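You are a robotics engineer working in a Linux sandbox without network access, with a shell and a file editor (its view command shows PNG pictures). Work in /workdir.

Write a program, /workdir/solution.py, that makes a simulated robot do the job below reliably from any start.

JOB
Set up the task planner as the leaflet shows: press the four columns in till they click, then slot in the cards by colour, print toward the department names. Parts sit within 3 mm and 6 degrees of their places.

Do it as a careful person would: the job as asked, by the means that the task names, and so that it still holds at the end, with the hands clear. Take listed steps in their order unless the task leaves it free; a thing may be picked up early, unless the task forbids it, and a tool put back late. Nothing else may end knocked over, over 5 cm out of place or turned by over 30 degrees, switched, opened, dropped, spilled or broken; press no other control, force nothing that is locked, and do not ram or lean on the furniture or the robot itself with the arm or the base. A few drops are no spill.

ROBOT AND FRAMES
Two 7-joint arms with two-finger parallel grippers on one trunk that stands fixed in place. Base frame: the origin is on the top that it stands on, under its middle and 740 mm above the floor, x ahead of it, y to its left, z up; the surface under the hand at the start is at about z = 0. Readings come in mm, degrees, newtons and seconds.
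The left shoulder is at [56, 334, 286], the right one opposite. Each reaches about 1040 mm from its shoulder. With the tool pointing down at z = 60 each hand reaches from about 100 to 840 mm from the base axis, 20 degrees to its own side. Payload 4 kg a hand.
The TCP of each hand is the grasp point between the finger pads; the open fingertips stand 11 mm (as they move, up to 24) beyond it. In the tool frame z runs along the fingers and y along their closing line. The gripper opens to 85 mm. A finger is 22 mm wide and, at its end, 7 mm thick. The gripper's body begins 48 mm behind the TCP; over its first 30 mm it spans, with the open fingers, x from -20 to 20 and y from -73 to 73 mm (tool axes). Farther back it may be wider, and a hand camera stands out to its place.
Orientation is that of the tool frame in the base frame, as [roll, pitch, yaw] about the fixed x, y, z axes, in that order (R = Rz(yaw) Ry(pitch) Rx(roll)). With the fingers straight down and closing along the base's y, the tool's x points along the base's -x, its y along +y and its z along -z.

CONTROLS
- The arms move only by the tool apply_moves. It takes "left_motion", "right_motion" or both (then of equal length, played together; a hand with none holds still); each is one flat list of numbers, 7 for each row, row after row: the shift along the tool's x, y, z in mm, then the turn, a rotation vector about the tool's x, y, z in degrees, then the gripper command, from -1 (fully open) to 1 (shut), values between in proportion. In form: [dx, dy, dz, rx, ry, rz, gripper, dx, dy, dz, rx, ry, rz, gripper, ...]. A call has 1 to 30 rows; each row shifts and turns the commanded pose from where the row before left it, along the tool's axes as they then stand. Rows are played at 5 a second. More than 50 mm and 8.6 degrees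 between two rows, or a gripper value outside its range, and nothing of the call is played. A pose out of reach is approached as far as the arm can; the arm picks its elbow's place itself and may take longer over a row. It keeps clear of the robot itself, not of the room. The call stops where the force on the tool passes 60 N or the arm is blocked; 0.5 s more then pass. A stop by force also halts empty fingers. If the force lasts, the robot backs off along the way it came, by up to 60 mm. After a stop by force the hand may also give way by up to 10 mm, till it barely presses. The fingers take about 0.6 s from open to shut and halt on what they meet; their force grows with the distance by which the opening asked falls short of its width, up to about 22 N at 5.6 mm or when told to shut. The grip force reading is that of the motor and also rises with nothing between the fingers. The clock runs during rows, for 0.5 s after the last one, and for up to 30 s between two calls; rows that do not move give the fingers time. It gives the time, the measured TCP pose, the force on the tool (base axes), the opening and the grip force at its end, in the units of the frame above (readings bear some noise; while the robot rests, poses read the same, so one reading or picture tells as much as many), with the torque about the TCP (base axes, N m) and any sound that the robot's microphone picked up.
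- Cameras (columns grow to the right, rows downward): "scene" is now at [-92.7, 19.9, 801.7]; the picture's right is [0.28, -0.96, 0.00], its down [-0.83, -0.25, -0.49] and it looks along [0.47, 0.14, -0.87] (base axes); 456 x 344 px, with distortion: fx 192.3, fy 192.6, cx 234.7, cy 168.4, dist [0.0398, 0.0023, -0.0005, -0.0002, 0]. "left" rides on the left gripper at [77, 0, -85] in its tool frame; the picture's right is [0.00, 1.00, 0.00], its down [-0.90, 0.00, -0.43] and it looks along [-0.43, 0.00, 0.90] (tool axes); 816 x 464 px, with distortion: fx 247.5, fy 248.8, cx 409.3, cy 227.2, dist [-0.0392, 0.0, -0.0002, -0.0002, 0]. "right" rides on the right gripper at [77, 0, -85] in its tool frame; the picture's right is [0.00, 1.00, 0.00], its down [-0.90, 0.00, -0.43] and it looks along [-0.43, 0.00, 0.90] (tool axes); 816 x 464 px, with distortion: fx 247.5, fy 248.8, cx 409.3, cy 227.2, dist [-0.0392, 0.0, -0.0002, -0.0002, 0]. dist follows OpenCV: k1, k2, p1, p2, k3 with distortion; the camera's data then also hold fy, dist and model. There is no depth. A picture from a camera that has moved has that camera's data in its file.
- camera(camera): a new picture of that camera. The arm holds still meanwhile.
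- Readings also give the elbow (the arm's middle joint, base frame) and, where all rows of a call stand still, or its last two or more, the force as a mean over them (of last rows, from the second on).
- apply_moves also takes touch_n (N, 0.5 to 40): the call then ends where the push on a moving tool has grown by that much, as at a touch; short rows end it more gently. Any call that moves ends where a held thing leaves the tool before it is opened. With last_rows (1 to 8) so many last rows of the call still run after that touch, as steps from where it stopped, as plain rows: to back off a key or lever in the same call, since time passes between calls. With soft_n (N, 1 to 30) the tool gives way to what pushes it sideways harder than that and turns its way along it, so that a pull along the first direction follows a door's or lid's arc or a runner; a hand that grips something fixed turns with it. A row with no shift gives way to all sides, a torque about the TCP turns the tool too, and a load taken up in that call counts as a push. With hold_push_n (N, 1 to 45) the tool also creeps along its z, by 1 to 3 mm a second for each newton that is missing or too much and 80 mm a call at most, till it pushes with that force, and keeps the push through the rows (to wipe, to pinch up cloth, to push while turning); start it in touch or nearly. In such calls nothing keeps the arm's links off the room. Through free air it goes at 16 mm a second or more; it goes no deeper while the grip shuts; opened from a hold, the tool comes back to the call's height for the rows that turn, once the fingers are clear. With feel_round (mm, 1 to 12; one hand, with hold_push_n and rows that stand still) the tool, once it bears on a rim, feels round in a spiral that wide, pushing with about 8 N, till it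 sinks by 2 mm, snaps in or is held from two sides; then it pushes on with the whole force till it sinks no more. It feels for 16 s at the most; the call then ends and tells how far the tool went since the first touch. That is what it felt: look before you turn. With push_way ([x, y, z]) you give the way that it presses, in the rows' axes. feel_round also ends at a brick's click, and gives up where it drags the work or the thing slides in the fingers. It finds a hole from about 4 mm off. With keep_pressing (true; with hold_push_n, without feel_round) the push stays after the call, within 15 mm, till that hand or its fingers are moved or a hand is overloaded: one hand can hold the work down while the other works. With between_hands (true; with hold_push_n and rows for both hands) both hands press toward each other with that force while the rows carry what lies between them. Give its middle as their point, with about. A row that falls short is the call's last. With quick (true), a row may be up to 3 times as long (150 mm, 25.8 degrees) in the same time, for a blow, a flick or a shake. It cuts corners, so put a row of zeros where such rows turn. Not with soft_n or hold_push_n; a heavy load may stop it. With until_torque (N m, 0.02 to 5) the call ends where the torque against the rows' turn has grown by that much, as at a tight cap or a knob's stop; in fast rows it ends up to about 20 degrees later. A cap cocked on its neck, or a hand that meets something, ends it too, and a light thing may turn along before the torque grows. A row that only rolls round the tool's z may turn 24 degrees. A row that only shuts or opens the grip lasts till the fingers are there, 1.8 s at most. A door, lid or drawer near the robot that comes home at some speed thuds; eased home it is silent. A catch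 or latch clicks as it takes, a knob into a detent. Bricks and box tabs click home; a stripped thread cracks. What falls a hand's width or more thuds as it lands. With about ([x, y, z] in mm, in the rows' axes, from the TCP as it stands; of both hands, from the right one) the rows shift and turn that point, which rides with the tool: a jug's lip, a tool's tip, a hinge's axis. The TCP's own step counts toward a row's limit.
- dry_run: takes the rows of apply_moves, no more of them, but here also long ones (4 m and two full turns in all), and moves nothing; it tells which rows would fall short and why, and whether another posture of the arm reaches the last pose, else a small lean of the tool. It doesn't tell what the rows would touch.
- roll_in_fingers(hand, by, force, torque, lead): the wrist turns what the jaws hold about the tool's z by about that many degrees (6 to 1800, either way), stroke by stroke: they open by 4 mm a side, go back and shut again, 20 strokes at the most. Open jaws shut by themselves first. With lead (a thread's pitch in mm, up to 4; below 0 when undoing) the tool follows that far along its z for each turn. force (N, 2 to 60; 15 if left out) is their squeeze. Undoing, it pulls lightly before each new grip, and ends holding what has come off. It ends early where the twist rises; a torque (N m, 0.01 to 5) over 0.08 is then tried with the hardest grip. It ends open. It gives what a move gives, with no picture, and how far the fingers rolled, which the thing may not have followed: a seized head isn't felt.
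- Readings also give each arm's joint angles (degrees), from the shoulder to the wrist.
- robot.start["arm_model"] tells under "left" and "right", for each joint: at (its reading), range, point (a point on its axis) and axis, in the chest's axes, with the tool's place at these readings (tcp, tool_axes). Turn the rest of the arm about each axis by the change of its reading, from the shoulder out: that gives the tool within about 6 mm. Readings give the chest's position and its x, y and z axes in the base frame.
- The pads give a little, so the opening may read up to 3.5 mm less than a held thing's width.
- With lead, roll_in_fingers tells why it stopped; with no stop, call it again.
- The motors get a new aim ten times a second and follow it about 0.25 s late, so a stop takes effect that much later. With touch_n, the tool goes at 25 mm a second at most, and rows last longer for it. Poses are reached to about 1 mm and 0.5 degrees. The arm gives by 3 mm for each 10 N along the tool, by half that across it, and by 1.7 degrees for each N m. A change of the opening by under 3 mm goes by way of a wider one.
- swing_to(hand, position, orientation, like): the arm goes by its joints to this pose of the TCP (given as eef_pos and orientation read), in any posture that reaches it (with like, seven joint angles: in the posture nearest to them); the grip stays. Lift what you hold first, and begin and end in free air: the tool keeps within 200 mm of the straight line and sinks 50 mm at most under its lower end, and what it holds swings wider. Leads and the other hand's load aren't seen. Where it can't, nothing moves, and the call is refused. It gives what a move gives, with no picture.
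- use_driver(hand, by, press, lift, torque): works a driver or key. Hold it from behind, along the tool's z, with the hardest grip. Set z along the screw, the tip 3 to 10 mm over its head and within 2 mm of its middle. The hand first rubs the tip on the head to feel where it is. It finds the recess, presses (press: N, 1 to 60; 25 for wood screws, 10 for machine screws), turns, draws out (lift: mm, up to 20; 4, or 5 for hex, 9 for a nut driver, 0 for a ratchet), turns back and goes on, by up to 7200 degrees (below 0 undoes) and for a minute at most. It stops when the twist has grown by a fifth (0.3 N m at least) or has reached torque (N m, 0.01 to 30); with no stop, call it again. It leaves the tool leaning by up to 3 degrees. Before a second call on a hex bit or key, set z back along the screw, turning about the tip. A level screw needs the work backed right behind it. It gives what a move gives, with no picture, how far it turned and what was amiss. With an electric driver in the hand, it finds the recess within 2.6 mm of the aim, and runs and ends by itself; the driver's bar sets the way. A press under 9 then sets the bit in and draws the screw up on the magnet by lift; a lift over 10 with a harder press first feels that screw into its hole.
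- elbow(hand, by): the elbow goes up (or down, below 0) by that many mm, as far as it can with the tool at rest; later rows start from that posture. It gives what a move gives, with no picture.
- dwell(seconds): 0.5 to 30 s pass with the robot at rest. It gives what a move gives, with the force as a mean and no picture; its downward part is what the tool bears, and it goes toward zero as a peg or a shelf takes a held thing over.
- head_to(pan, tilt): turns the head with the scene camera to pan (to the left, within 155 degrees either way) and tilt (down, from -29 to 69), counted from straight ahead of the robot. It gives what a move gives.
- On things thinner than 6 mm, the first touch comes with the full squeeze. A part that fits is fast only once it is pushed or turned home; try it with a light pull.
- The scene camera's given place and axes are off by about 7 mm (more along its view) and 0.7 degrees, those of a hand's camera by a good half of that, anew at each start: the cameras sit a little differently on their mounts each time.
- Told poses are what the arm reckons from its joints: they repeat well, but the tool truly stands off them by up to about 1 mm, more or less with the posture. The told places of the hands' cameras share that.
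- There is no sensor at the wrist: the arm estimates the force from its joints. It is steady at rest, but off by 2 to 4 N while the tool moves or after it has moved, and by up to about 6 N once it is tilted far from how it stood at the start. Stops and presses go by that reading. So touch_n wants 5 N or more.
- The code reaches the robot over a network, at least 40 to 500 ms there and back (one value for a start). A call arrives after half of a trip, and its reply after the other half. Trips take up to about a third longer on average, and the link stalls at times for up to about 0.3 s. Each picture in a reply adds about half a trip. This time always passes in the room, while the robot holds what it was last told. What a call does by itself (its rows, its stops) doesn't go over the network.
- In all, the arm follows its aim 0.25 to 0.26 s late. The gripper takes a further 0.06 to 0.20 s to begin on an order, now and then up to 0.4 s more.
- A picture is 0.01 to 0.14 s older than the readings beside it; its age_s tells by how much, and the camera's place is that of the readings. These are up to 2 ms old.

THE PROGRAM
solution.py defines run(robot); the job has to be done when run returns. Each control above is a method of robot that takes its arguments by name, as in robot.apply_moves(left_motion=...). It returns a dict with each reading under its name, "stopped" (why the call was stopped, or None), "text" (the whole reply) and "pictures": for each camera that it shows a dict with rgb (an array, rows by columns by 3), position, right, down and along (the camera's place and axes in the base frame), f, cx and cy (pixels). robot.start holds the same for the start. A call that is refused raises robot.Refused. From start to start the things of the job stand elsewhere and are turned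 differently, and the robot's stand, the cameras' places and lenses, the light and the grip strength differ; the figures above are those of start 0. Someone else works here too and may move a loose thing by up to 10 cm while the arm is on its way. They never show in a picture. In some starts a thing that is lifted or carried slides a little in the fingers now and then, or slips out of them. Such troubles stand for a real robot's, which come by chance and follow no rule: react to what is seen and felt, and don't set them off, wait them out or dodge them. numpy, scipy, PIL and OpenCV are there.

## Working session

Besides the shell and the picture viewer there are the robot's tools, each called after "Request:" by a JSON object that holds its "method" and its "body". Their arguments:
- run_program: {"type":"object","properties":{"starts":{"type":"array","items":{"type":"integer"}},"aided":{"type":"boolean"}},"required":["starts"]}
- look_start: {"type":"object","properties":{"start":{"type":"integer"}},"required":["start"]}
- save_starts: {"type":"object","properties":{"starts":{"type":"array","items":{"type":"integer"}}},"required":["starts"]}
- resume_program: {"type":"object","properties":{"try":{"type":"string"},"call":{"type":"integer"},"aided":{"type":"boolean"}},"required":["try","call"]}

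Start 0 reads:
t: 0.0
left_eef_pos: [444.3, 313.3, 292.2]
left_orientation: [-180.0, 0.1, -179.9]
left_contact_force: [0.0, 0.0, 0.0]
left_torque: [0.0, 0.0, 0.0]
left_opening: 85.3
left_gripper_force: 0.0
left_joint angles: [-42.9, 22.3, -63.2, 94.7, 20.6, 75.7, 156.1]
left_elbow: [167.0, 441.9, 677.0]
right_eef_pos: [452.5, -80.7, 287.6]
right_orientation: [-180.0, 0.0, -180.0]
right_contact_force: [0.0, 0.0, 0.0]
right_torque: [0.0, 0.0, 0.0]
right_opening: 85.3
right_gripper_force: 0.0
right_joint angles: [15.0, 24.8, -26.6, 81.2, 11.2, 76.6, 137.9]
right_elbow: [230.0, -291.1, 669.1]
chest position: [-0.0, -0.0, 285.8]
chest axes: [[1.0, 0.0004, 0.0], [-0.0004, 1.0, 0.0], [0.0, 0.0, 1.0]]
head pan, tilt: [16.5, 60.4]
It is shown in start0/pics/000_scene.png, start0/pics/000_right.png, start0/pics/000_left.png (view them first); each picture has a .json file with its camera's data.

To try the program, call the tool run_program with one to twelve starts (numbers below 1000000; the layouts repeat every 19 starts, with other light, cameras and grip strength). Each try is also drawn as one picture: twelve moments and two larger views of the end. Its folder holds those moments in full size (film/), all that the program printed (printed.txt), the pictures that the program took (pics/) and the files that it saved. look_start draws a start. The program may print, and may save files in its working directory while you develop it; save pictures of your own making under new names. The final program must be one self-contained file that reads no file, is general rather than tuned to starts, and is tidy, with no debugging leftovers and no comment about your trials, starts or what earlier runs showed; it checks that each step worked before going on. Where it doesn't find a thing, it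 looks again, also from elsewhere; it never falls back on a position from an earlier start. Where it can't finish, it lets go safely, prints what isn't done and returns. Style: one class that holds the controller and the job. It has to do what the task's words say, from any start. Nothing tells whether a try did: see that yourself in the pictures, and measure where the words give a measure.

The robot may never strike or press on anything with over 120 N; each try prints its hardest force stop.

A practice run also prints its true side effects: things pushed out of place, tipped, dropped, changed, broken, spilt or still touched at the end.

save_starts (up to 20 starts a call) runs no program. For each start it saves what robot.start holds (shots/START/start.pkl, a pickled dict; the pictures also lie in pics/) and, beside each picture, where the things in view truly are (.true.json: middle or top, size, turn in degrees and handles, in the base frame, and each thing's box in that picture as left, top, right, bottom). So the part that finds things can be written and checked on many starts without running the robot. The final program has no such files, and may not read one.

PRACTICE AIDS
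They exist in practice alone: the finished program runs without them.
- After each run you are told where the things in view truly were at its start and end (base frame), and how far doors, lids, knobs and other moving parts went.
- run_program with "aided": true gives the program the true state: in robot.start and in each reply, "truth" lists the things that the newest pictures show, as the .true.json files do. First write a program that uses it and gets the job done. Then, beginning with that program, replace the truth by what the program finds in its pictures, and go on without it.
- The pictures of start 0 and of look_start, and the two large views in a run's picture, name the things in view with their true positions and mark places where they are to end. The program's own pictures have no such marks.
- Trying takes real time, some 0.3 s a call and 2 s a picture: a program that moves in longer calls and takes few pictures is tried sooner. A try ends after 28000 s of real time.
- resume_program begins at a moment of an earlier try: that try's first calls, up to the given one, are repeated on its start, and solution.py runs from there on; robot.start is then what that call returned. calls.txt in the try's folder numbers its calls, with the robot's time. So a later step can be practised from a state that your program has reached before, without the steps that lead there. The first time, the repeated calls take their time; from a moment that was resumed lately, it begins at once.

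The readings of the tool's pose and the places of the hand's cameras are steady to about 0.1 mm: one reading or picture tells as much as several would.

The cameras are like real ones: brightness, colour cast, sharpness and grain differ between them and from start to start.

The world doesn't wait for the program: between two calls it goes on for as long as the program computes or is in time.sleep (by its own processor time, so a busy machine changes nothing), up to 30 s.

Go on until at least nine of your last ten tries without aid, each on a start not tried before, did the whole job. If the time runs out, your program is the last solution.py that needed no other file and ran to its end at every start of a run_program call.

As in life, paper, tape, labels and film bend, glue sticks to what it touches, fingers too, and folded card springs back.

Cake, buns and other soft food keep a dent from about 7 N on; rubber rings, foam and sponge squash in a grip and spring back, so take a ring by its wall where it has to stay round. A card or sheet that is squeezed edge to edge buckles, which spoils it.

```bash
cd /workdir; ls -laR . | head -50; cat start0/pics/*.json; nproc; free -g
```

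```text
.:
total 16
drwxr-xr-x  4 agent agent 4096 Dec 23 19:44 .
drwxr-xr-x 22 root  root  4096 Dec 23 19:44 ..
drwxr-xr-x  2 agent agent 4096 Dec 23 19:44 pics
drwxr-xr-x  3 agent agent 4096 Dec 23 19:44 start0

./pics:
total 8
drwxr-xr-x 2 agent agent 4096 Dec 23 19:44 .
drwxr-xr-x 4 agent agent 4096 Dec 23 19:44 ..

./start0:
total 12
drwxr-xr-x 3 agent agent 4096 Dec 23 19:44 .
drwxr-xr-x 4 agent agent 4096 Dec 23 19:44 ..
drwxr-xr-x 2 agent agent 4096 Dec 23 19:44 pics

./start0/pics:
total 1400
drwxr-xr-x 2 agent agent   4096 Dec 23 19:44 .
drwxr-xr-x 3 agent agent   4096 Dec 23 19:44 ..
-rw-r--r-- 1 agent agent    268 Jan  1  1970 000_left.json
-rw-r--r-- 1 agent agent 598785 Jan  1  1970 000_left.png
-rw-r--r-- 1 agent agent    270 Jan  1  1970 000_right.json
-rw-r--r-- 1 agent agent 558180 Jan  1  1970 000_right.png
-rw-r--r-- 1 agent agent    273 Jan  1  1970 000_scene.json
-rw-r--r-- 1 agent agent 248040 Jan  1  1970 000_scene.png
{"position": [366.9, 311.7, 376.4], "right": [-0.0019, 1.0, 0.002], "down": [0.9021, 0.0008, 0.4316], "along": [0.4315, 0.0027, -0.9021], "f": 247.5, "cx": 409.3, "cy": 227.2, "fy": 248.8, "dist": [-0.0392, 0.0, -0.0002, -0.0002, 0], "model": "radial", "age_s": 0.046}{"position": [375.3, -80.3, 372.2], "right": [-0.0006, 1.0, 0.0015], "down": [0.9026, -0.0001, 0.4305], "along": [0.4305, 0.0016, -0.9026], "f": 247.5, "cx": 409.3, "cy": 227.2, "fy": 248.8, "dist": [-0.0392, 0.0, -0.0002, -0.0002, 0], "model": "radial", "age_s": 0.031}{"position": [-92.7, 19.9, 801.7], "right": [0.2846, -0.9587, 0.0], "down": [-0.8337, -0.2475, -0.4936], "along": [0.4732, 0.1405, -0.8697], "f": 192.3, "cx": 234.7, "cy": 168.4, "fy": 192.6, "dist": [0.0398, 0.0023, -0.0005, -0.0002, 0], "model": "radial", "age_s": 0.031}2
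               total        used        free      shared  buff/cache   available
Mem:               3           0           3           0           0           3
Swap:              0           0           0
```

View /workdir/start0/pics/000_scene.png

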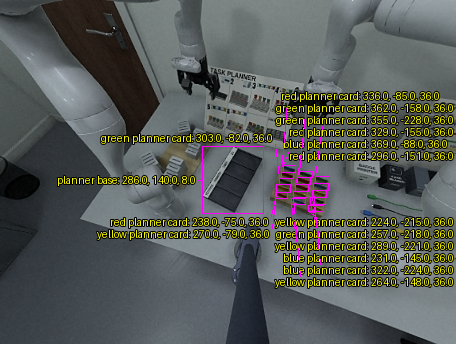

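View /workdir/start0/pics/000_right.png

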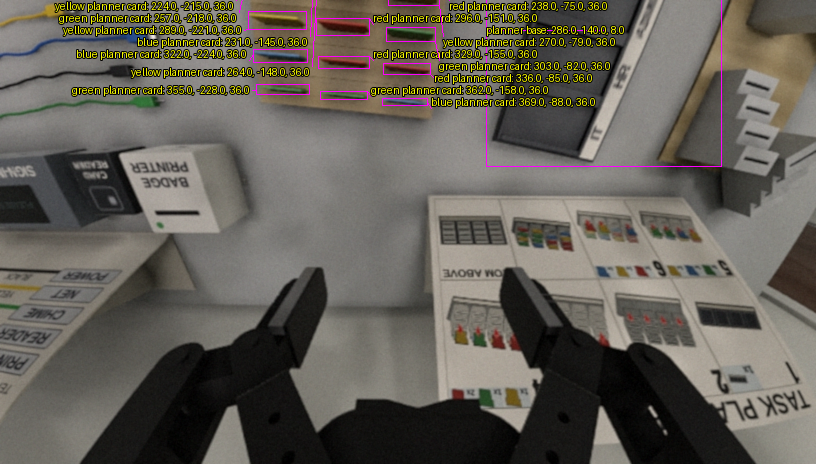

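View /workdir/start0/pics/000_left.png

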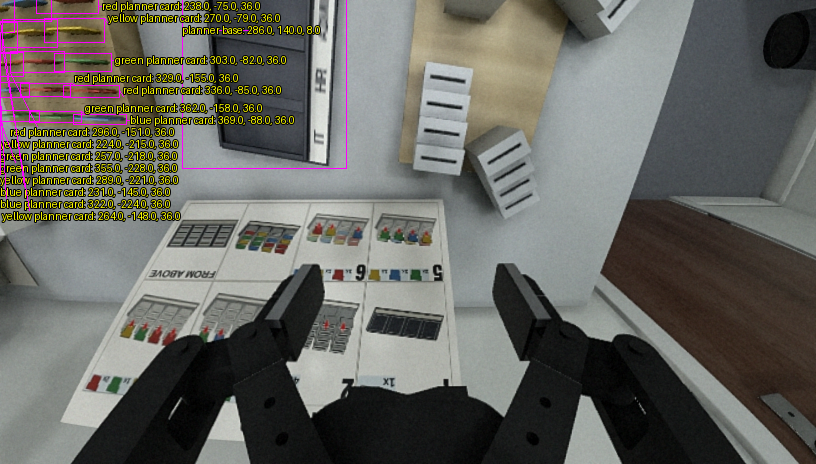

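Request:
{"method": "save_starts", "body": {"starts": [0,1,2,3,4,5,6,7,8,9,10,11,12,13,14,15,16,17,18]}}

```text
shots/0: start.pkl, pics/000_scene.true.json, pics/000_right.true.json, pics/000_left.true.json
shots/1: start.pkl, pics/000_scene.true.json, pics/000_right.true.json, pics/000_left.true.json
shots/2: start.pkl, pics/000_scene.true.json, pics/000_right.true.json, pics/000_left.true.json
shots/3: start.pkl, pics/000_scene.true.json, pics/000_right.true.json, pics/000_left.true.json
shots/4: start.pkl, pics/000_scene.true.json, pics/000_right.true.json, pics/000_left.true.json
shots/5: start.pkl, pics/000_scene.true.json, pics/000_right.true.json, pics/000_left.true.json
shots/6: start.pkl, pics/000_scene.true.json, pics/000_right.true.json, pics/000_left.true.json
shots/7: start.pkl, pics/000_scene.true.json, pics/000_right.true.json, pics/000_left.true.json
shots/8: start.pkl, pics/000_scene.true.json, pics/000_right.true.json, pics/000_left.true.json
shots/9: start.pkl, pics/000_scene.true.json, pics/000_right.true.json, pics/000_left.true.json
shots/10: start.pkl, pics/000_scene.true.json, pics/000_right.true.json, pics/000_left.true.json
shots/11: start.pkl, pics/000_scene.true.json, pics/000_right.true.json, pics/000_left.true.json
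shots/12: start.pkl, pics/000_scene.true.json, pics/000_right.true.json, pics/000_left.true.json
shots/13: start.pkl, pics/000_scene.true.json, pics/000_right.true.json, pics/000_left.true.json
shots/14: start.pkl, pics/000_scene.true.json, pics/000_right.true.json, pics/000_left.true.json
shots/15: start.pkl, pics/000_scene.true.json, pics/000_right.true.json, pics/000_left.true.json
shots/16: start.pkl, pics/000_scene.true.json, pics/000_right.true.json, pics/000_left.true.json
shots/17: start.pkl, pics/000_scene.true.json, pics/000_right.true.json, pics/000_left.true.json
shots/18: start.pkl, pics/000_scene.true.json, pics/000_right.true.json, pics/000_left.true.json
```

Request:
{"method": "look_start", "body": {"start": 1}}

```text
t: 0.0
left_eef_pos: [491.9, 229.8, 293.1]
left_orientation: [-180.0, 0.0, -179.9]
left_contact_force: [0.0, 0.0, 0.0]
left_torque: [0.0, 0.0, 0.0]
left_opening: 85.1
left_gripper_force: 0.0
left_joint angles: [-18.5, 26.6, -48.9, 84.2, 20.1, 78.3, 148.6]
left_elbow: [232.2, 396.0, 663.9]
right_eef_pos: [441.2, -129.1, 324.2]
right_orientation: [-180.0, 0.0, 180.0]
right_contact_force: [0.0, 0.0, 0.0]
right_torque: [0.0, 0.0, 0.0]
right_opening: 85.1
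right_gripper_force: 0.0
right_joint angles: [3.1, 20.4, -35.6, 82.4, 11.8, 81.0, 141.3]
right_elbow: [202.9, -329.0, 681.9]
chest position: [0.0, 0.1, 285.7]
chest axes: [[1.0, 0.0004, 0.0], [-0.0004, 1.0, 0.0], [0.0, 0.0, 1.0]]
head pan, tilt: [19.7, 57.2]
pictures: runs/002_start1/pics/000_scene.png, runs/002_start1/pics/000_right.png, runs/002_start1/pics/000_left.png
```

```bash
cd /workdir; ls -R shots/0 runs; cat shots/0/pics/000_scene.true.json; echo; cat shots/0/pics/000_left.true.json; python -c "
import pickle
d=pickle.load(open('shots/0/start.pkl','rb'))
for k,v in d.items():
    if k=='pictures':
        for c,p in v.items(): print(c,{a:(b if a!='rgb' else b.shape) for a,b in p.items()})
    else: print(k,v)
"; python -V; pip list 2>/dev/null
```

```text
runs:
002_start1

runs/002_start1:
pics

runs/002_start1/pics:
000_left.json
000_left.png
000_right.json
000_right.png
000_scene.json
000_scene.png

shots/0:
pics
start.pkl

shots/0/pics:
000_left.json
000_left.png
000_left.true.json
000_right.json
000_right.png
000_right.true.json
000_scene.json
000_scene.png
000_scene.true.json
{"time_s": 0.0, "things": [{"name": "planner base", "centre": [286.0, 140.0, 8.0], "size": [296.0, 159.0, 16.0], "yaw": 170.0, "tilt": 0, "foot_top_z": [0.0, 16.0], "box": [202, 146, 263, 213]}, {"name": "red planner card", "centre": [296.0, -151.0, 36.0], "size": [50.0, 2.0, 58.0], "yaw": -96.0, "tilt": 0, "foot_top_z": [7.0, 65.0], "box": [295, 184, 308, 191]}, {"name": "yellow planner card", "centre": [224.0, -215.0, 36.0], "size": [50.0, 2.0, 58.0], "yaw": -96.0, "tilt": 0, "foot_top_z": [7.0, 65.0], "box": [308, 205, 323, 211]}, {"name": "blue planner card", "centre": [369.0, -88.0, 36.0], "size": [50.0, 2.0, 58.0], "yaw": -96.0, "tilt": 0, "foot_top_z": [7.0, 65.0], "box": [283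, 165, 295, 172]}, {"name": "green planner card", "centre": [257.0, -218.0, 36.0], "size": [50.0, 2.0, 58.0], "yaw": -96.0, "tilt": 0, "foot_top_z": [7.0, 65.0], "box": [310, 197, 325, 204]}, {"name": "red planner card", "centre": [238.0, -75.0, 36.0], "size": [50.0, 2.0, 58.0], "yaw": -96.0, "tilt": 0, "foot_top_z": [7.0, 65.0], "box": [275, 192, 287, 198]}, {"name": "red planner card", "centre": [329.0, -155.0, 36.0], "size": [50.0, 2.0, 58.0], "yaw": -96.0, "tilt": 0, "foot_top_z": [7.0, 65.0], "box": [297, 177, 310, 184]}, {"name": "green planner card", "centre": [355.0, -228.0, 36.0], "size": [50.0, 2.0, 58.0], "yaw": -96.0, "tilt": 0, "foot_top_z": [7.0, 65.0], "box": [315, 176, 329, 183]}, {"name": "yellow planner card", "centre": [270.0, -79.0, 36.0], "size": [50.0, 2.0, 58.0], "yaw": -96.0, "tilt": 0, "foot_top_z": [7.0, 65.0], "box": [276, 184, 290, 192]}, {"name": "yellow planner card", "centre": [289.0, -221.0, 36.0], "size": [50.0, 2.0, 58.0], "yaw": -96.0, "tilt": 0, "foot_top_z": [7.0, 65.0], "box": [312, 190, 326, 197]}, {"name": "blue planner card", "centre": [231.0, -145.0, 36.0], "size": [50.0, 2.0, 58.0], "yaw": -96.0, "tilt": 0, "foot_top_z": [7.0, 65.0], "box": [291, 198, 305, 204]}, {"name": "green planner card", "centre": [362.0, -158.0, 36.0], "size": [50.0, 2.0, 58.0], "yaw": -96.0, "tilt": 0, "foot_top_z": [7.0, 65.0], "box": [299, 171, 312, 177]}, {"name": "green planner card", "centre": [303.0, -82.0, 36.0], "size": [50.0, 2.0, 58.0], "yaw": -96.0, "tilt": 0, "foot_top_z": [7.0, 65.0], "box": [279, 178, 291, 184]}, {"name": "blue planner card", "centre": [322.0, -224.0, 36.0], "size": [50.0, 2.0, 58.0], "yaw": -96.0, "tilt": 0, "foot_top_z": [7.0, 65.0], "box": [313, 183, 328, 190]}, {"name": "yellow planner card", "centre": [264.0, -148.0, 36.0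], "size": [50.0, 2.0, 58.0], "yaw": -96.0, "tilt": 0, "foot_top_z": [7.0, 65.0], "box": [293, 191, 307, 197]}, {"name": "red planner card", "centre": [336.0, -85.0, 36.0], "size": [50.0, 2.0, 58.0], "yaw": -96.0, "tilt": 0, "foot_top_z": [7.0, 65.0], "box": [281, 172, 293, 178]}]}
{"time_s": 0.0, "things": [{"name": "planner base", "centre": [286.0, 140.0, 8.0], "size": [296.0, 159.0, 16.0], "yaw": 170.0, "tilt": 0, "foot_top_z": [0.0, 16.0], "box": [182, -104, 346, 168]}, {"name": "red planner card", "centre": [296.0, -151.0, 36.0], "size": [50.0, 2.0, 58.0], "yaw": -96.0, "tilt": 0, "foot_top_z": [7.0, 65.0], "box": [10, 51, 64, 72]}, {"name": "yellow planner card", "centre": [224.0, -215.0, 36.0], "size": [50.0, 2.0, 58.0], "yaw": -96.0, "tilt": 0, "foot_top_z": [7.0, 65.0], "box": [-29, -9, 14, 32]}, {"name": "blue planner card", "centre": [369.0, -88.0, 36.0], "size": [50.0, 2.0, 58.0], "yaw": -96.0, "tilt": 0, "foot_top_z": [7.0, 65.0], "box": [73, 114, 126, 124]}, {"name": "green planner card", "centre": [257.0, -218.0, 36.0], "size": [50.0, 2.0, 58.0], "yaw": -96.0, "tilt": 0, "foot_top_z": [7.0, 65.0], "box": [-28, 22, 17, 53]}, {"name": "red planner card", "centre": [238.0, -75.0, 36.0], "size": [50.0, 2.0, 58.0], "yaw": -96.0, "tilt": 0, "foot_top_z": [7.0, 65.0], "box": [36, -17, 98, 13]}, {"name": "red planner card", "centre": [329.0, -155.0, 36.0], "size": [50.0, 2.0, 58.0], "yaw": -96.0, "tilt": 0, "foot_top_z": [7.0, 65.0], "box": [20, 83, 70, 96]}, {"name": "green planner card", "centre": [355.0, -228.0, 36.0], "size": [50.0, 2.0, 58.0], "yaw": -96.0, "tilt": 0, "foot_top_z": [7.0, 65.0], "box": [-8, 110, 39, 121]}, {"name": "yellow planner card", "centre": [270.0, -79.0, 36.0], "size": [50.0, 2.0, 58.0], "yaw": -96.0, "tilt": 0, "foot_top_z": [7.0, 65.0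], "box": [44, 18, 104, 42]}, {"name": "yellow planner card", "centre": [289.0, -221.0, 36.0], "size": [50.0, 2.0, 58.0], "yaw": -96.0, "tilt": 0, "foot_top_z": [7.0, 65.0], "box": [-23, 52, 23, 76]}, {"name": "blue planner card", "centre": [231.0, -145.0, 36.0], "size": [50.0, 2.0, 58.0], "yaw": -96.0, "tilt": 0, "foot_top_z": [7.0, 65.0], "box": [-3, -14, 51, 21]}, {"name": "green planner card", "centre": [362.0, -158.0, 36.0], "size": [50.0, 2.0, 58.0], "yaw": -96.0, "tilt": 0, "foot_top_z": [7.0, 65.0], "box": [29, 111, 81, 122]}, {"name": "green planner card", "centre": [303.0, -82.0, 36.0], "size": [50.0, 2.0, 58.0], "yaw": -96.0, "tilt": 0, "foot_top_z": [7.0, 65.0], "box": [54, 53, 111, 71]}, {"name": "blue planner card", "centre": [322.0, -224.0, 36.0], "size": [50.0, 2.0, 58.0], "yaw": -96.0, "tilt": 0, "foot_top_z": [7.0, 65.0], "box": [-16, 82, 29, 97]}, {"name": "yellow planner card", "centre": [264.0, -148.0, 36.0], "size": [50.0, 2.0, 58.0], "yaw": -96.0, "tilt": 0, "foot_top_z": [7.0, 65.0], "box": [2, 19, 57, 47]}, {"name": "red planner card", "centre": [336.0, -85.0, 36.0], "size": [50.0, 2.0, 58.0], "yaw": -96.0, "tilt": 0, "foot_top_z": [7.0, 65.0], "box": [63, 85, 119, 97]}]}stopped None
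text t: 0.0
left_eef_pos: [444.3, 313.3, 292.2]
left_orientation: [-180.0, 0.1, -179.9]
left_contact_force: [0.0, 0.0, 0.0]
left_torque: [0.0, 0.0, 0.0]
left_opening: 85.3
left_gripper_force: 0.0
left_joint angles: [-42.9, 22.3, -63.2, 94.7, 20.6, 75.7, 156.1]
left_elbow: [167.0, 441.9, 677.0]
right_eef_pos: [452.5, -80.7, 287.6]
right_orientation: [-180.0, 0.0, -180.0]
right_contact_force: [0.0, 0.0, 0.0]
right_torque: [0.0, 0.0, 0.0]
right_opening: 85.3
right_gripper_force: 0.0
right_joint angles: [15.0, 24.8, -26.6, 81.2, 11.2, 76.6, 137.9]
right_elbow: [230.0, -291.1, 669.1]
chest position: [-0.0, -0.0, 285.8]
chest axes: [[1.0, 0.0004, 0.0], [-0.0004, 1.0, 0.0], [0.0, 0.0, 1.0]]
head pan, tilt: [16.5, 60.4]
t 0.0
left_eef_pos [444.3, 313.3, 292.2]
left_orientation [-180.0, 0.1, -179.9]
left_contact_force [0.0, 0.0, 0.0]
left_torque [0.0, 0.0, 0.0]
left_opening 85.3
left_gripper_force 0.0
left_joint angles [-42.9, 22.3, -63.2, 94.7, 20.6, 75.7, 156.1]
left_elbow [167.0, 441.9, 677.0]
right_eef_pos [452.5, -80.7, 287.6]
right_orientation [-180.0, 0.0, -180.0]
right_contact_force [0.0, 0.0, 0.0]
right_torque [0.0, 0.0, 0.0]
right_opening 85.3
right_gripper_force 0.0
right_joint angles [15.0, 24.8, -26.6, 81.2, 11.2, 76.6, 137.9]
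right_elbow [230.0, -291.1, 669.1]
chest position [-0.0, -0.0, 285.8]
chest axes [[1.0, 0.0004, 0.0], [-0.0004, 1.0, 0.0], [0.0, 0.0, 1.0]]
head pan, tilt [16.5, 60.4]
scene {'position': array([-92.7,  19.9, 801.7]), 'right': array([ 0.2846, -0.9587,  0.    ]), 'down': array([-0.8337, -0.2475, -0.4936]), 'along': array([ 0.4732,  0.1405, -0.8697]), 'f': 192.3, 'cx': 234.7, 'cy': 168.4, 'fy': 192.6, 'dist': array([ 0.0398,  0.0023, -0.0005, -0.0002,  0.    ]), 'model': 'radial', 'age_s': 0.031, 'rgb': (344, 456, 3)}
right {'position': array([375.3, -80.3, 372.2]), 'right': array([-6.0e-04,  1.0e+00,  1.5e-03]), 'down': array([ 9.026e-01, -1.000e-04,  4.305e-01]), 'along': array([ 0.4305,  0.0016, -0.9026]), 'f': 247.5, 'cx': 409.3, 'cy': 227.2, 'fy': 248.8, 'dist': array([-0.0392,  0.    , -0.0002, -0.0002,  0.    ]), 'model': 'radial', 'age_s': 0.031, 'rgb': (464, 816, 3)}
left {'position': array([366.9, 311.7, 376.4]), 'right': array([-0.0019,  1.    ,  0.002 ]), 'down': array([9.021e-01, 8.000e-04, 4.316e-01]), 'along': array([ 0.4315,  0.0027, -0.9021]), 'f': 247.5, 'cx': 409.3, 'cy': 227.2, 'fy': 248.8, 'dist': array([-0.0392,  0.    , -0.0002, -0.0002,  0.    ]), 'model': 'radial', 'age_s': 0.046, 'rgb': (464, 816, 3)}
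arm_model {'left': {'at': [-42.86, 22.33, -63.19, 94.74, 20.56, 75.66, 156.14], 'range': [[-175.0, 175.0], [-126.0, 126.0], [-175.0, 175.0], [2.0, 145.0], [-175.0, 175.0], [-117.0, 117.0], [-175.0, 175.0]], 'point': [[60.0, 330.0, -128.3], [56.3, 333.9, 0.0], [110.6, 393.0, 194.6], [167.3, 441.7, 391.4], [350.2, 354.6, 342.0], [444.1, 313.1, 315.8], [444.2, 313.0, 148.4]], 'axis': [[0.0, 0.0, -1.0], [-0.6802, 0.733, 0.0], [0.2786, 0.2585, 0.925], [0.2984, 0.8922, -0.3392], [0.8868, -0.3906, -0.2472], [0.4033, 0.9151, 0.0012], [0.0009, 0.0008, -1.0]], 'slides': [False, False, False, False, False, False, False], 'tcp': [444.3, 313.2, 6.3], 'tool_axes': [[-1.0, -0.0013, -0.0009], [-0.0013, 1.0, 0.0008], [0.0009, 0.0008, -1.0]]}, 'right': {'at': [14.98, 24.85, -26.64, 81.17, 11.15, 76.61, 137.93], 'range': [[-175.0, 175.0], [-126.0, 126.0], [-175.0, 175.0], [2.0, 145.0], [-175.0, 175.0], [-117.0, 117.0], [-175.0, 175.0]], 'point': [[60.0, -330.0, -128.3], [61.4, -335.2, 0.0], [148.4, -318.5, 190.9], [229.8, -290.8, 383.1], [376.4, -150.1, 335.9], [452.7, -80.9, 311.4], [452.5, -80.8, 143.9]], 'axis': [[0.0, 0.0, 1.0], [-0.2585, 0.966, 0.0], [-0.4059, -0.1086, -0.9074], [-0.6241, 0.7583, 0.1884], [-0.722, -0.6519, 0.2318], [-0.6701, 0.7423, 0.0002], [0.0003, 0.0, 1.0]], 'slides': [False, False, False, False, False, False, False], 'tcp': [452.5, -80.8, 1.9], 'tool_axes': [[-1.0, -0.0001, 0.0003], [-0.0001, 1.0, 0.0], [-0.0003, 0.0, -1.0]]}}
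Python 3.13.15
```

View /workdir/runs/002_start1/pics/000_scene.png

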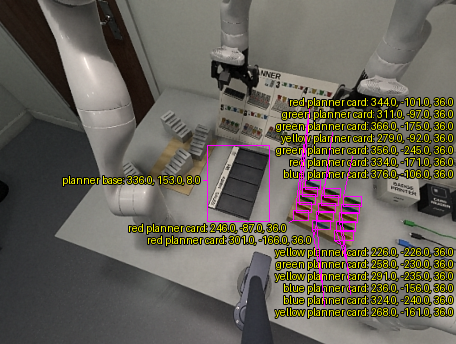

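```bash
cd /workdir; mkdir -p v; cat > mont.py <<'E'
import cv2,numpy as np,sys
ims=[cv2.resize(cv2.imread(f'shots/{i}/pics/000_scene.png')[40:290,90:420],None,fx=1.9,fy=1.9,interpolation=cv2.INTER_CUBIC) for i in range(19)]
for i,im in enumerate(ims): cv2.putText(im,str(i),(5,25),0,0.8,(0,255,255),2)
ims.append(ims[0]*0);ims+= [ims[0]*0]*8
for k in range(3):
    cv2.imwrite(f'v/m{k}.png',np.vstack([np.hstack(ims[k*9+r*3:k*9+r*3+3]) for r in range(3 if k<2 else 1)]))
E
python mont.py; python -c "
import json,collections
for i in range(19):
    d=json.load(open(f'shots/{i}/pics/000_scene.true.json'))
    print(i,[(t['name'],t['centre'],t['size'],t['yaw']) for t in d['things'] if 'card' not in t['name']], collections.Counter(t['name'].split()[0] for t in d['things'] if 'card' in t['name']), {(t['yaw'],tuple(t['size']),t['centre'][2]) for t in d['things'] if 'card' in t['name']})
"
```

```text
0 [('planner base', [286.0, 140.0, 8.0], [296.0, 159.0, 16.0], 170.0)] Counter({'red': 4, 'yellow': 4, 'green': 4, 'blue': 3}) {(-96.0, (50.0, 2.0, 58.0), 36.0)}
1 [('planner base', [336.0, 153.0, 8.0], [296.0, 159.0, 16.0], -180.0)] Counter({'red': 4, 'yellow': 4, 'green': 4, 'blue': 3}) {(-98.0, (50.0, 2.0, 58.0), 36.0)}
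2 [('planner base', [309.0, 110.0, 8.0], [296.0, 159.0, 16.0], -161.0)] Counter({'red': 4, 'yellow': 4, 'green': 4, 'blue': 3}) {(-91.0, (50.0, 2.0, 58.0), 36.0)}
3 [('planner base', [310.0, 167.0, 8.0], [296.0, 159.0, 16.0], -90.0)] Counter({'red': 4, 'yellow': 4, 'green': 4, 'blue': 3}) {(-94.0, (50.0, 2.0, 58.0), 36.0)}
4 [('planner base', [210.0, 529.0, 8.0], [296.0, 159.0, 16.0], -151.0)] Counter({'red': 4, 'yellow': 4, 'green': 4, 'blue': 3}) {(-96.0, (50.0, 2.0, 58.0), 36.0)}
5 [('planner base', [348.0, 168.0, 8.0], [296.0, 159.0, 16.0], -96.0)] Counter({'red': 4, 'yellow': 4, 'green': 4, 'blue': 3}) {(-84.0, (50.0, 2.0, 58.0), 36.0)}
6 [('planner base', [393.0, 106.0, 8.0], [296.0, 159.0, 16.0], 89.0)] Counter({'red': 4, 'yellow': 4, 'green': 4, 'blue': 3}) {(-89.0, (50.0, 2.0, 58.0), 36.0)}
7 [('planner base', [315.0, 138.0, 8.0], [296.0, 159.0, 16.0], 14.0)] Counter({'red': 4, 'yellow': 4, 'green': 4, 'blue': 3}) {(-91.0, (50.0, 2.0, 58.0), 36.0)}
8 [('planner base', [292.0, 123.0, 8.0], [296.0, 159.0, 16.0], 108.0)] Counter({'red': 4, 'yellow': 4, 'green': 4, 'blue': 3}) {(-88.0, (50.0, 2.0, 58.0), 36.0)}
9 [('planner base', [288.0, 133.0, 8.0], [296.0, 159.0, 16.0], 85.0)] Counter({'red': 4, 'yellow': 4, 'green': 4, 'blue': 3}) {(-88.0, (50.0, 2.0, 58.0), 36.0)}
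10 [('planner base', [320.0, 203.0, 8.0], [296.0, 159.0, 16.0], -85.0)] Counter({'red': 4, 'yellow': 4, 'green': 4, 'blue': 3}) {(-90.0, (50.0, 2.0, 58.0), 36.0)}
11 [('planner base', [364.0, 123.0, 8.0], [296.0, 159.0, 16.0], -85.0)] Counter({'red': 4, 'yellow': 4, 'green': 4, 'blue': 3}) {(-84.0, (50.0, 2.0, 58.0), 36.0)}
12 [('planner base', [327.0, 54.0, 8.0], [296.0, 159.0, 16.0], -94.0)] Counter({'red': 4, 'yellow': 4, 'green': 4, 'blue': 3}) {(-90.0, (50.0, 2.0, 58.0), 36.0)}
13 [('planner base', [281.0, 203.0, 8.0], [296.0, 159.0, 16.0], -88.0)] Counter({'red': 4, 'yellow': 4, 'green': 4, 'blue': 3}) {(-86.0, (50.0, 2.0, 58.0), 36.0)}
14 [('planner base', [359.0, 123.0, 8.0], [296.0, 159.0, 16.0], -82.0)] Counter({'red': 4, 'yellow': 4, 'green': 4, 'blue': 3}) {(-87.0, (50.0, 2.0, 58.0), 36.0)}
15 [('planner base', [238.0, 161.0, 8.0], [296.0, 159.0, 16.0], -95.0)] Counter({'red': 4, 'yellow': 4, 'green': 4, 'blue': 3}) {(-90.0, (50.0, 2.0, 58.0), 36.0)}
16 [('planner base', [331.0, 114.0, 8.0], [296.0, 159.0, 16.0], -8.0)] Counter({'red': 4, 'yellow': 4, 'green': 4, 'blue': 3}) {(-88.0, (50.0, 2.0, 58.0), 36.0)}
17 [('planner base', [273.0, 115.0, 8.0], [296.0, 159.0, 16.0], 160.0)] Counter({'red': 4, 'yellow': 4, 'green': 4, 'blue': 3}) {(-84.0, (50.0, 2.0, 58.0), 36.0)}
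18 [('planner base', [378.0, 128.0, 8.0], [296.0, 159.0, 16.0], -90.0)] Counter({'red': 4, 'yellow': 4, 'green': 4, 'blue': 3}) {(-91.0, (50.0, 2.0, 58.0), 36.0)}
```

View /workdir/v/m0.png

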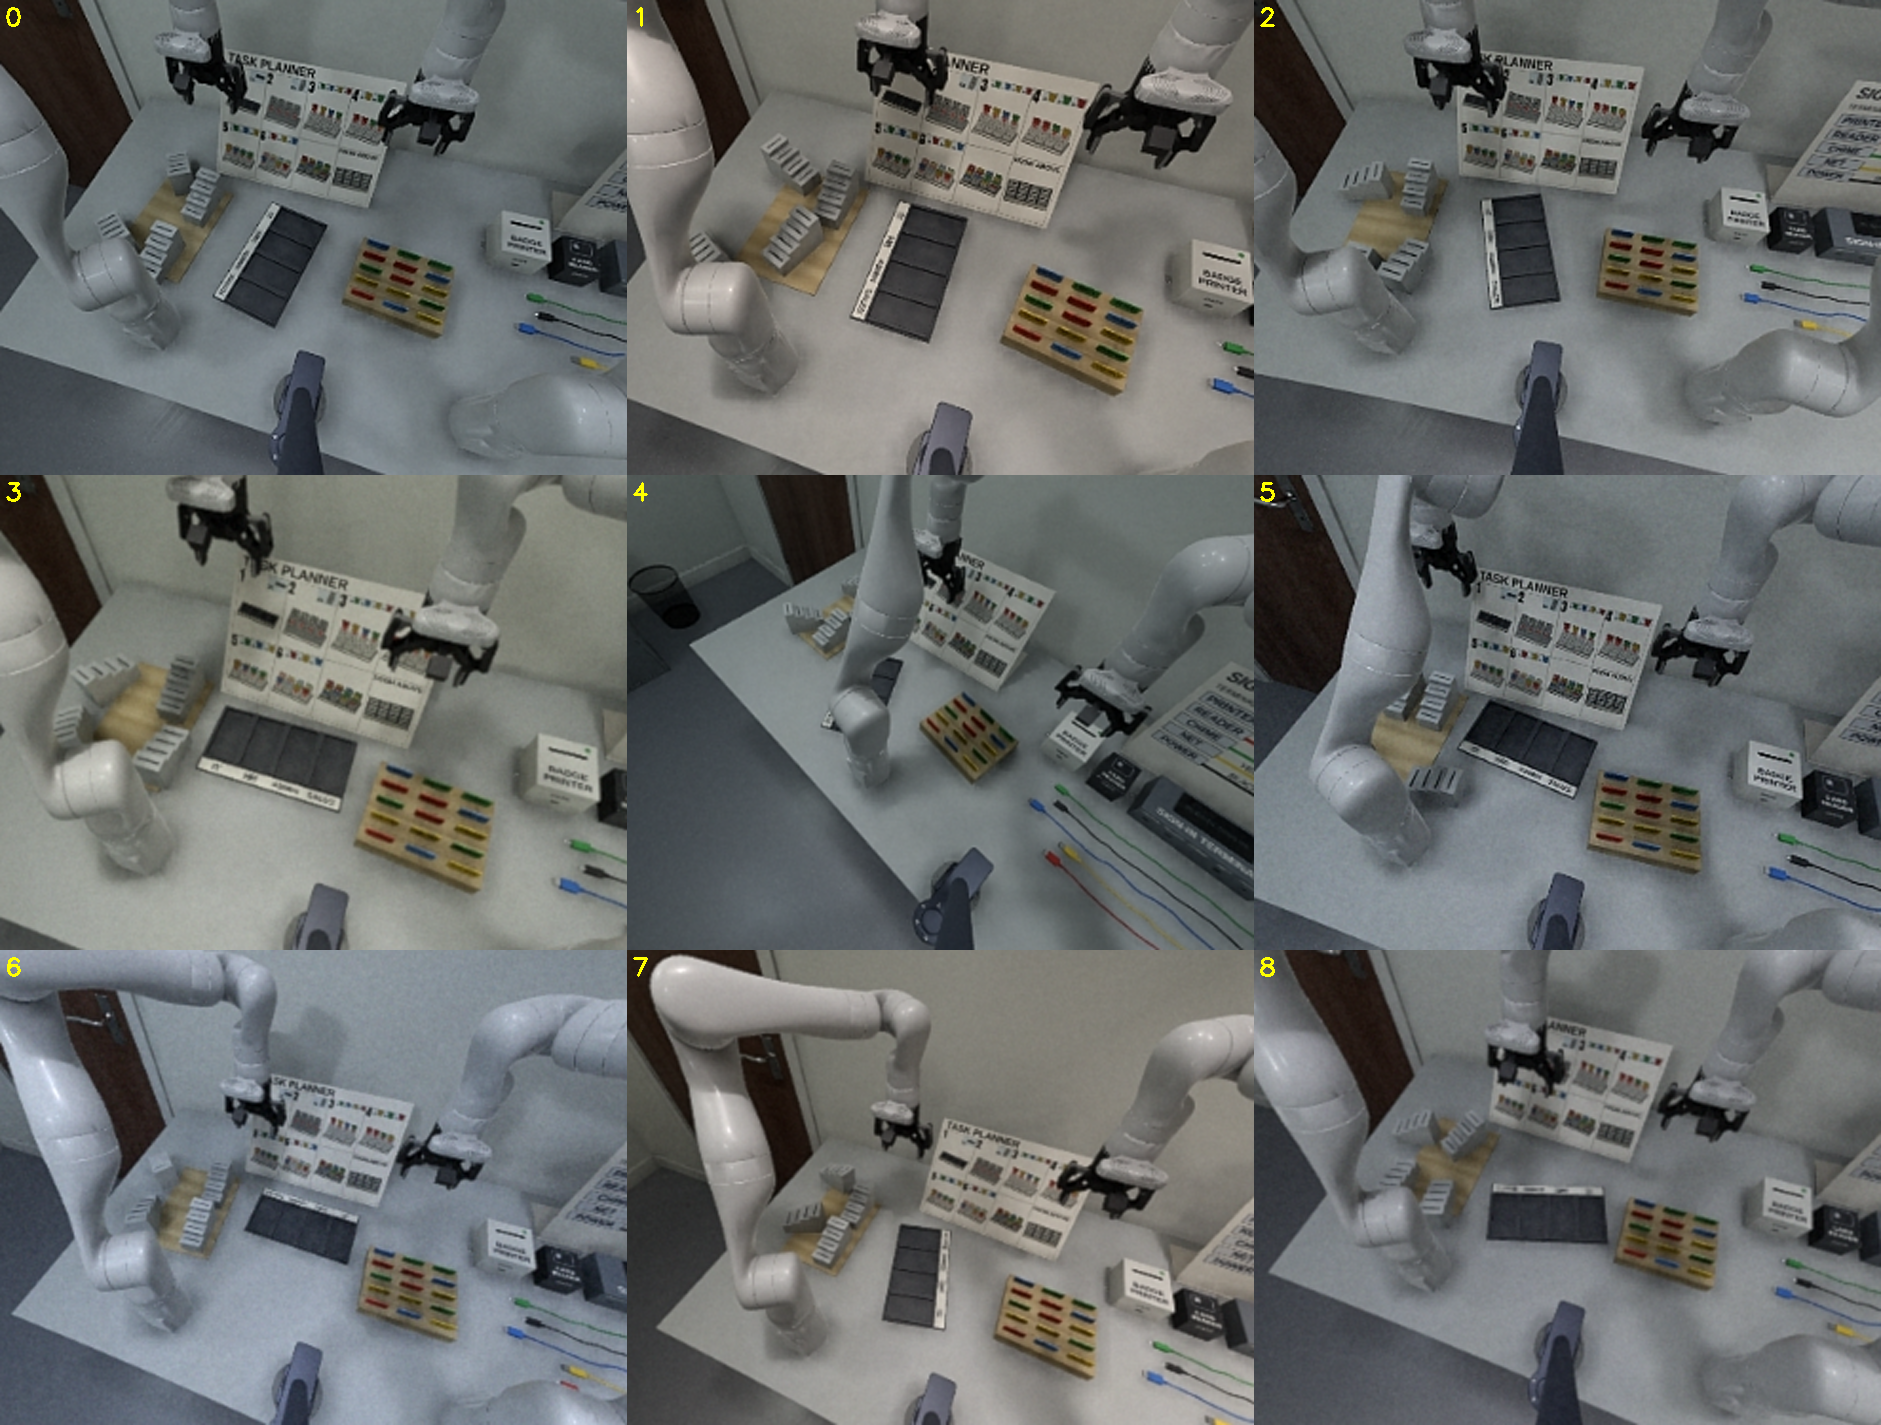

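View /workdir/v/m1.png

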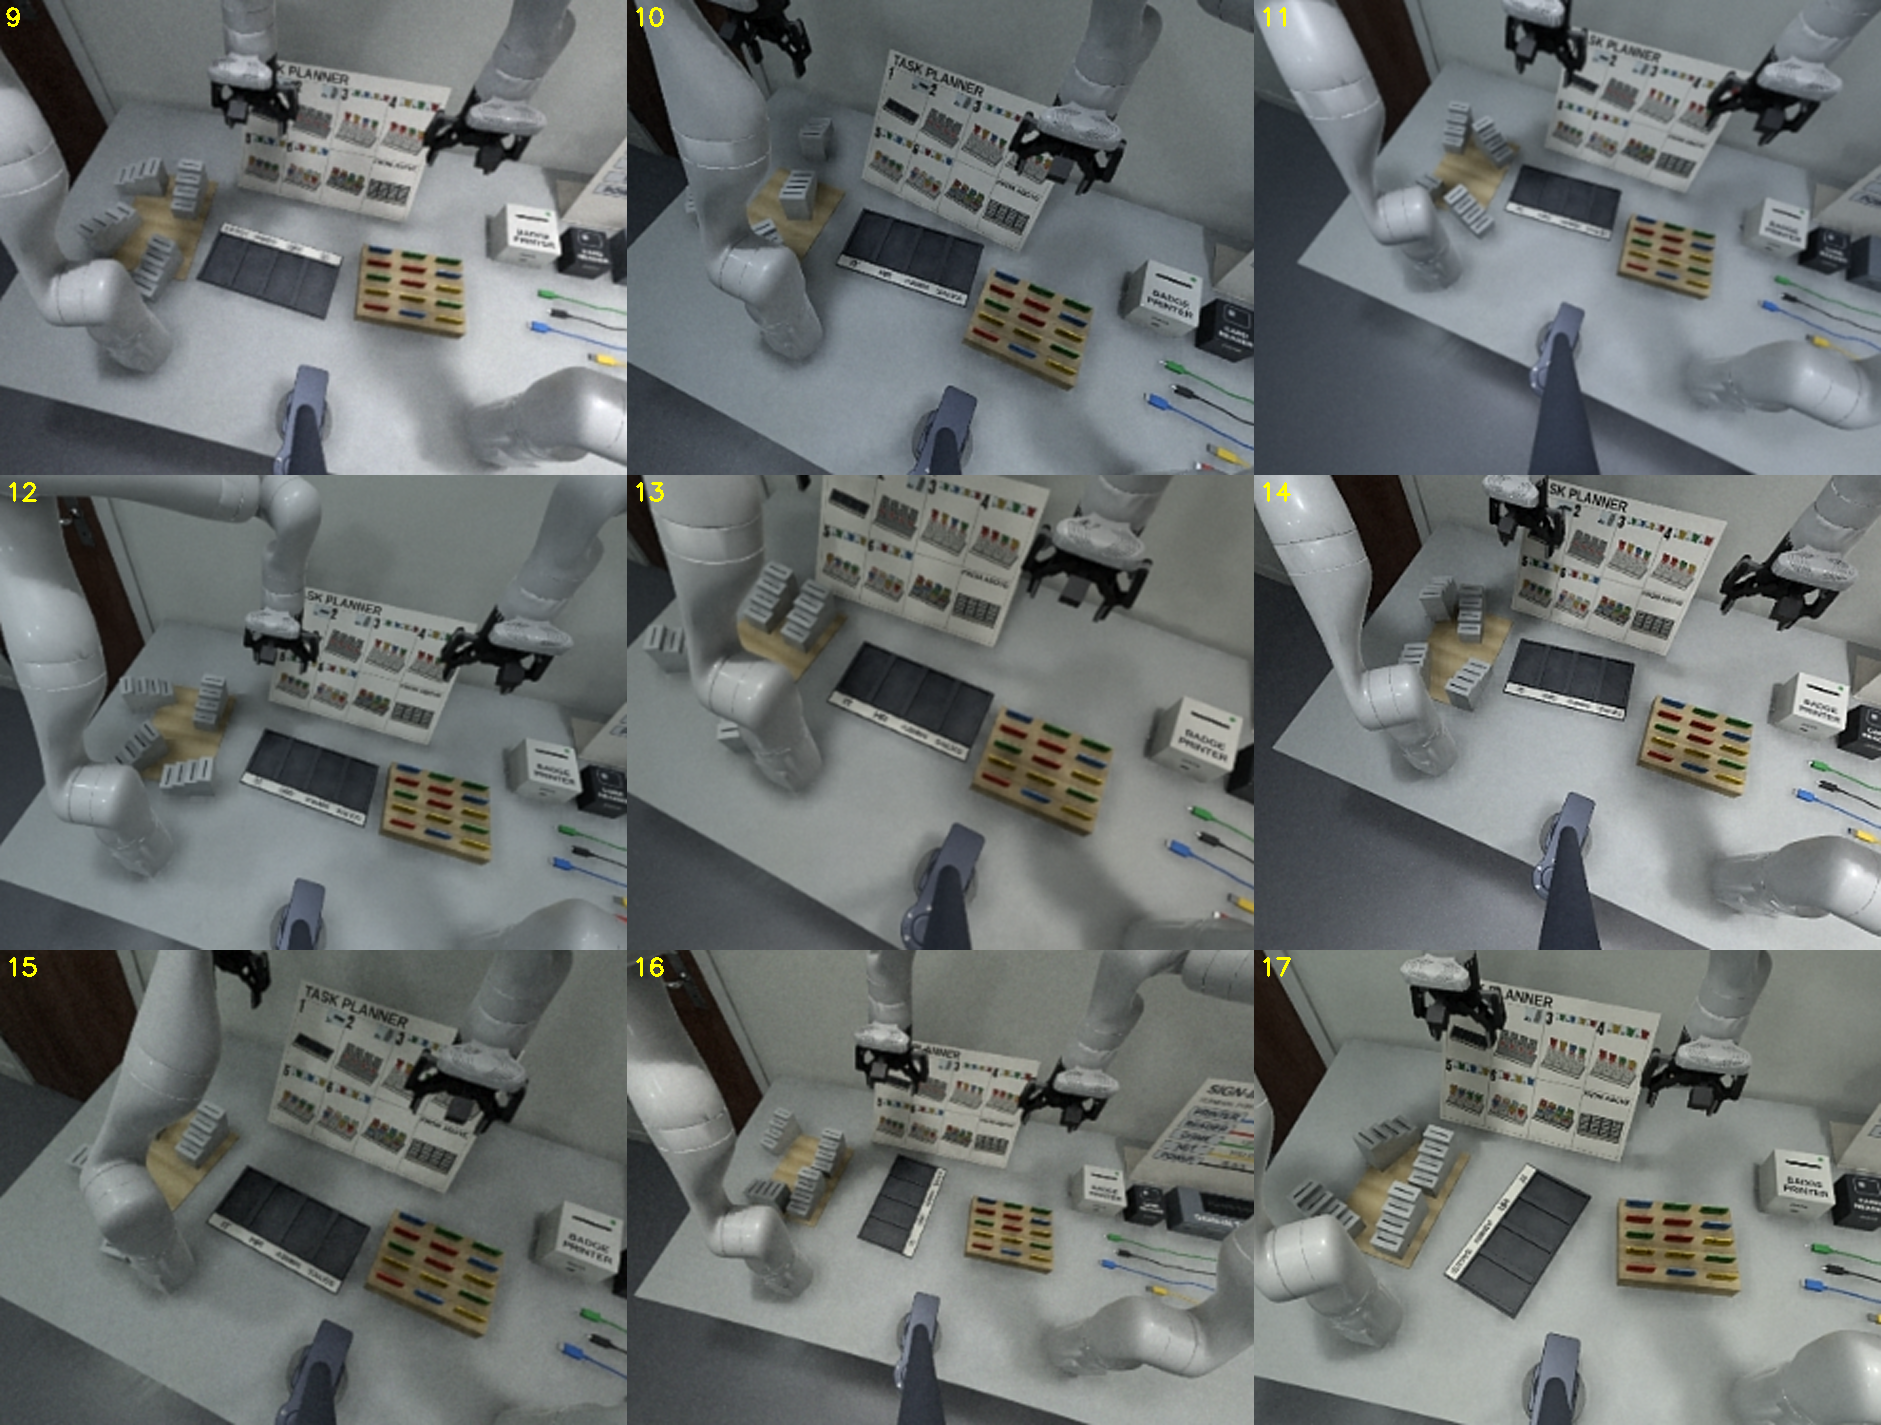

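```bash
cd /workdir; python -c "
import pickle,json
for i in range(19):
    d=pickle.load(open(f'shots/{i}/start.pkl','rb'))
    t=json.load(open(f'shots/{i}/pics/000_scene.true.json'))
    import numpy as np
    c=np.array([x['centre'] for x in t['things'] if 'card' in x['name']]).mean(0)
    print(i,d['left_eef_pos'],d['left_orientation'],d['right_eef_pos'],d['head pan, tilt'],d['chest position'],c.round(), d['pictures']['left']['f'],d['pictures']['right']['f'],d['pictures']['scene']['f'],d['pictures']['left']['rgb'].shape,d['pictures']['left']['dist'][:2])
"
```

```text
0 [444.3, 313.3, 292.2] [-180.0, 0.1, -179.9] [452.5, -80.7, 287.6] [16.5, 60.4] [-0.0, -0.0, 285.8] [ 296. -151.   36.] 247.5 247.5 192.3 (464, 816, 3) [-0.0392  0.    ]
1 [491.9, 229.8, 293.1] [-180.0, 0.0, -179.9] [441.2, -129.1, 324.2] [19.7, 57.2] [0.0, 0.1, 285.7] [ 301. -166.   36.] 247.5 247.5 234.2 (464, 816, 3) [-0.0392  0.    ]
2 [405.0, 218.8, 328.6] [179.9, 0.1, 179.9] [426.3, -172.5, 268.8] [10.6, 61.5] [0.0, -0.1, 285.7] [ 300. -195.   36.] 247.5 247.5 195.5 (464, 816, 3) [-0.0392  0.    ]
3 [453.8, 298.9, 332.6] [179.9, 0.1, 180.0] [374.0, -45.1, 285.9] [18.7, 57.6] [-0.1, 0.3, 285.8] [ 256. -132.   36.] 247.5 247.5 234.6 (464, 816, 3) [-0.0392  0.    ]
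4 [456.0, 488.1, 248.2] [179.9, 0.0, -180.0] [375.0, 30.3, 252.2] [45.4, 59.5] [0.0, -0.1, 285.7] [306. 213.  36.] 247.5 247.5 168.5 (464, 816, 3) [-0.0392  0.    ]
5 [543.5, 424.6, 247.7] [-179.9, 0.1, -180.0] [447.5, -105.7, 256.4] [18.5, 55.8] [0.0, 0.1, 285.7] [ 251. -118.   36.] 247.5 247.5 201.9 (464, 816, 3) [-0.0392  0.    ]
6 [473.1, 266.4, 246.6] [-179.9, -0.1, -179.8] [438.8, -137.3, 258.3] [20.2, 54.9] [-0.0, 0.1, 285.8] [ 289. -188.   36.] 247.5 247.5 169.8 (464, 816, 3) [-0.0392  0.    ]
7 [477.3, 259.7, 277.0] [180.0, 0.0, 180.0] [429.2, -164.5, 314.5] [22.0, 49.2] [-0.1, -0.0, 285.9] [ 302. -193.   36.] 247.5 247.5 166.9 (464, 816, 3) [-0.0392  0.    ]
8 [405.0, 217.8, 296.7] [-179.9, 0.0, -179.9] [445.6, -114.2, 248.9] [19.5, 60.6] [-0.1, 0.0, 285.7] [ 308. -167.   36.] 247.5 247.5 185.6 (464, 816, 3) [-0.0392  0.    ]
9 [421.1, 184.3, 292.6] [-180.0, 0.0, 180.0] [426.5, -171.6, 276.3] [13.6, 59.6] [0.0, 0.1, 285.8] [ 298. -167.   36.] 247.5 247.5 207.1 (464, 816, 3) [-0.0392  0.    ]
10 [425.1, 529.1, 311.9] [-180.0, 0.0, -180.0] [375.4, 0.9, 312.7] [25.7, 58.9] [-0.0, 0.1, 285.8] [265. -75.  36.] 247.5 247.5 216.0 (464, 816, 3) [-0.0392  0.    ]
11 [406.4, 215.7, 344.0] [180.0, 0.1, -179.9] [434.3, -150.3, 320.2] [23.4, 67.2] [-0.0, -0.2, 285.7] [ 307. -171.   36.] 247.5 247.5 171.7 (464, 816, 3) [-0.0392  0.    ]
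12 [429.7, 163.6, 243.7] [-180.0, 0.0, -179.9] [420.7, -185.6, 318.8] [16.7, 54.4] [0.1, 0.2, 285.9] [ 315. -225.   36.] 247.5 247.5 199.3 (464, 816, 3) [-0.0392  0.    ]
13 [429.4, 533.9, 274.7] [-180.0, 0.0, -179.8] [375.6, 16.3, 296.2] [28.0, 64.8] [0.1, -0.2, 285.8] [254. -74.  36.] 247.5 247.5 232.4 (464, 816, 3) [-0.0392  0.    ]
14 [466.1, 280.0, 254.8] [180.0, 0.1, -179.9] [433.4, -155.0, 283.6] [23.9, 66.0] [-0.1, 0.0, 285.8] [ 298. -189.   36.] 247.5 247.5 193.7 (464, 816, 3) [-0.0392  0.    ]
15 [514.7, 408.7, 265.1] [180.0, 0.1, 179.9] [375.2, -25.9, 296.2] [25.0, 61.4] [-0.0, -0.1, 285.7] [ 265. -125.   36.] 247.5 247.5 227.0 (464, 816, 3) [-0.0392  0.    ]
16 [428.4, 167.6, 323.7] [180.0, 0.0, -179.9] [429.5, -164.4, 300.7] [14.0, 60.0] [-0.0, 0.1, 285.8] [ 299. -176.   36.] 247.5 247.5 169.9 (464, 816, 3) [-0.0392  0.    ]
17 [480.5, 253.6, 288.2] [-179.9, 0.1, -179.9] [444.6, -119.9, 247.6] [12.7, 59.5] [-0.1, -0.1, 285.8] [ 303. -176.   36.] 247.5 247.5 236.8 (464, 816, 3) [-0.0392  0.    ]
18 [410.1, 206.9, 342.9] [179.9, 0.0, -180.0] [438.3, -138.7, 294.3] [16.4, 58.8] [0.2, -0.1, 285.7] [ 305. -160.   36.] 247.5 247.5 166.9 (464, 816, 3) [-0.0392  0.    ]
```

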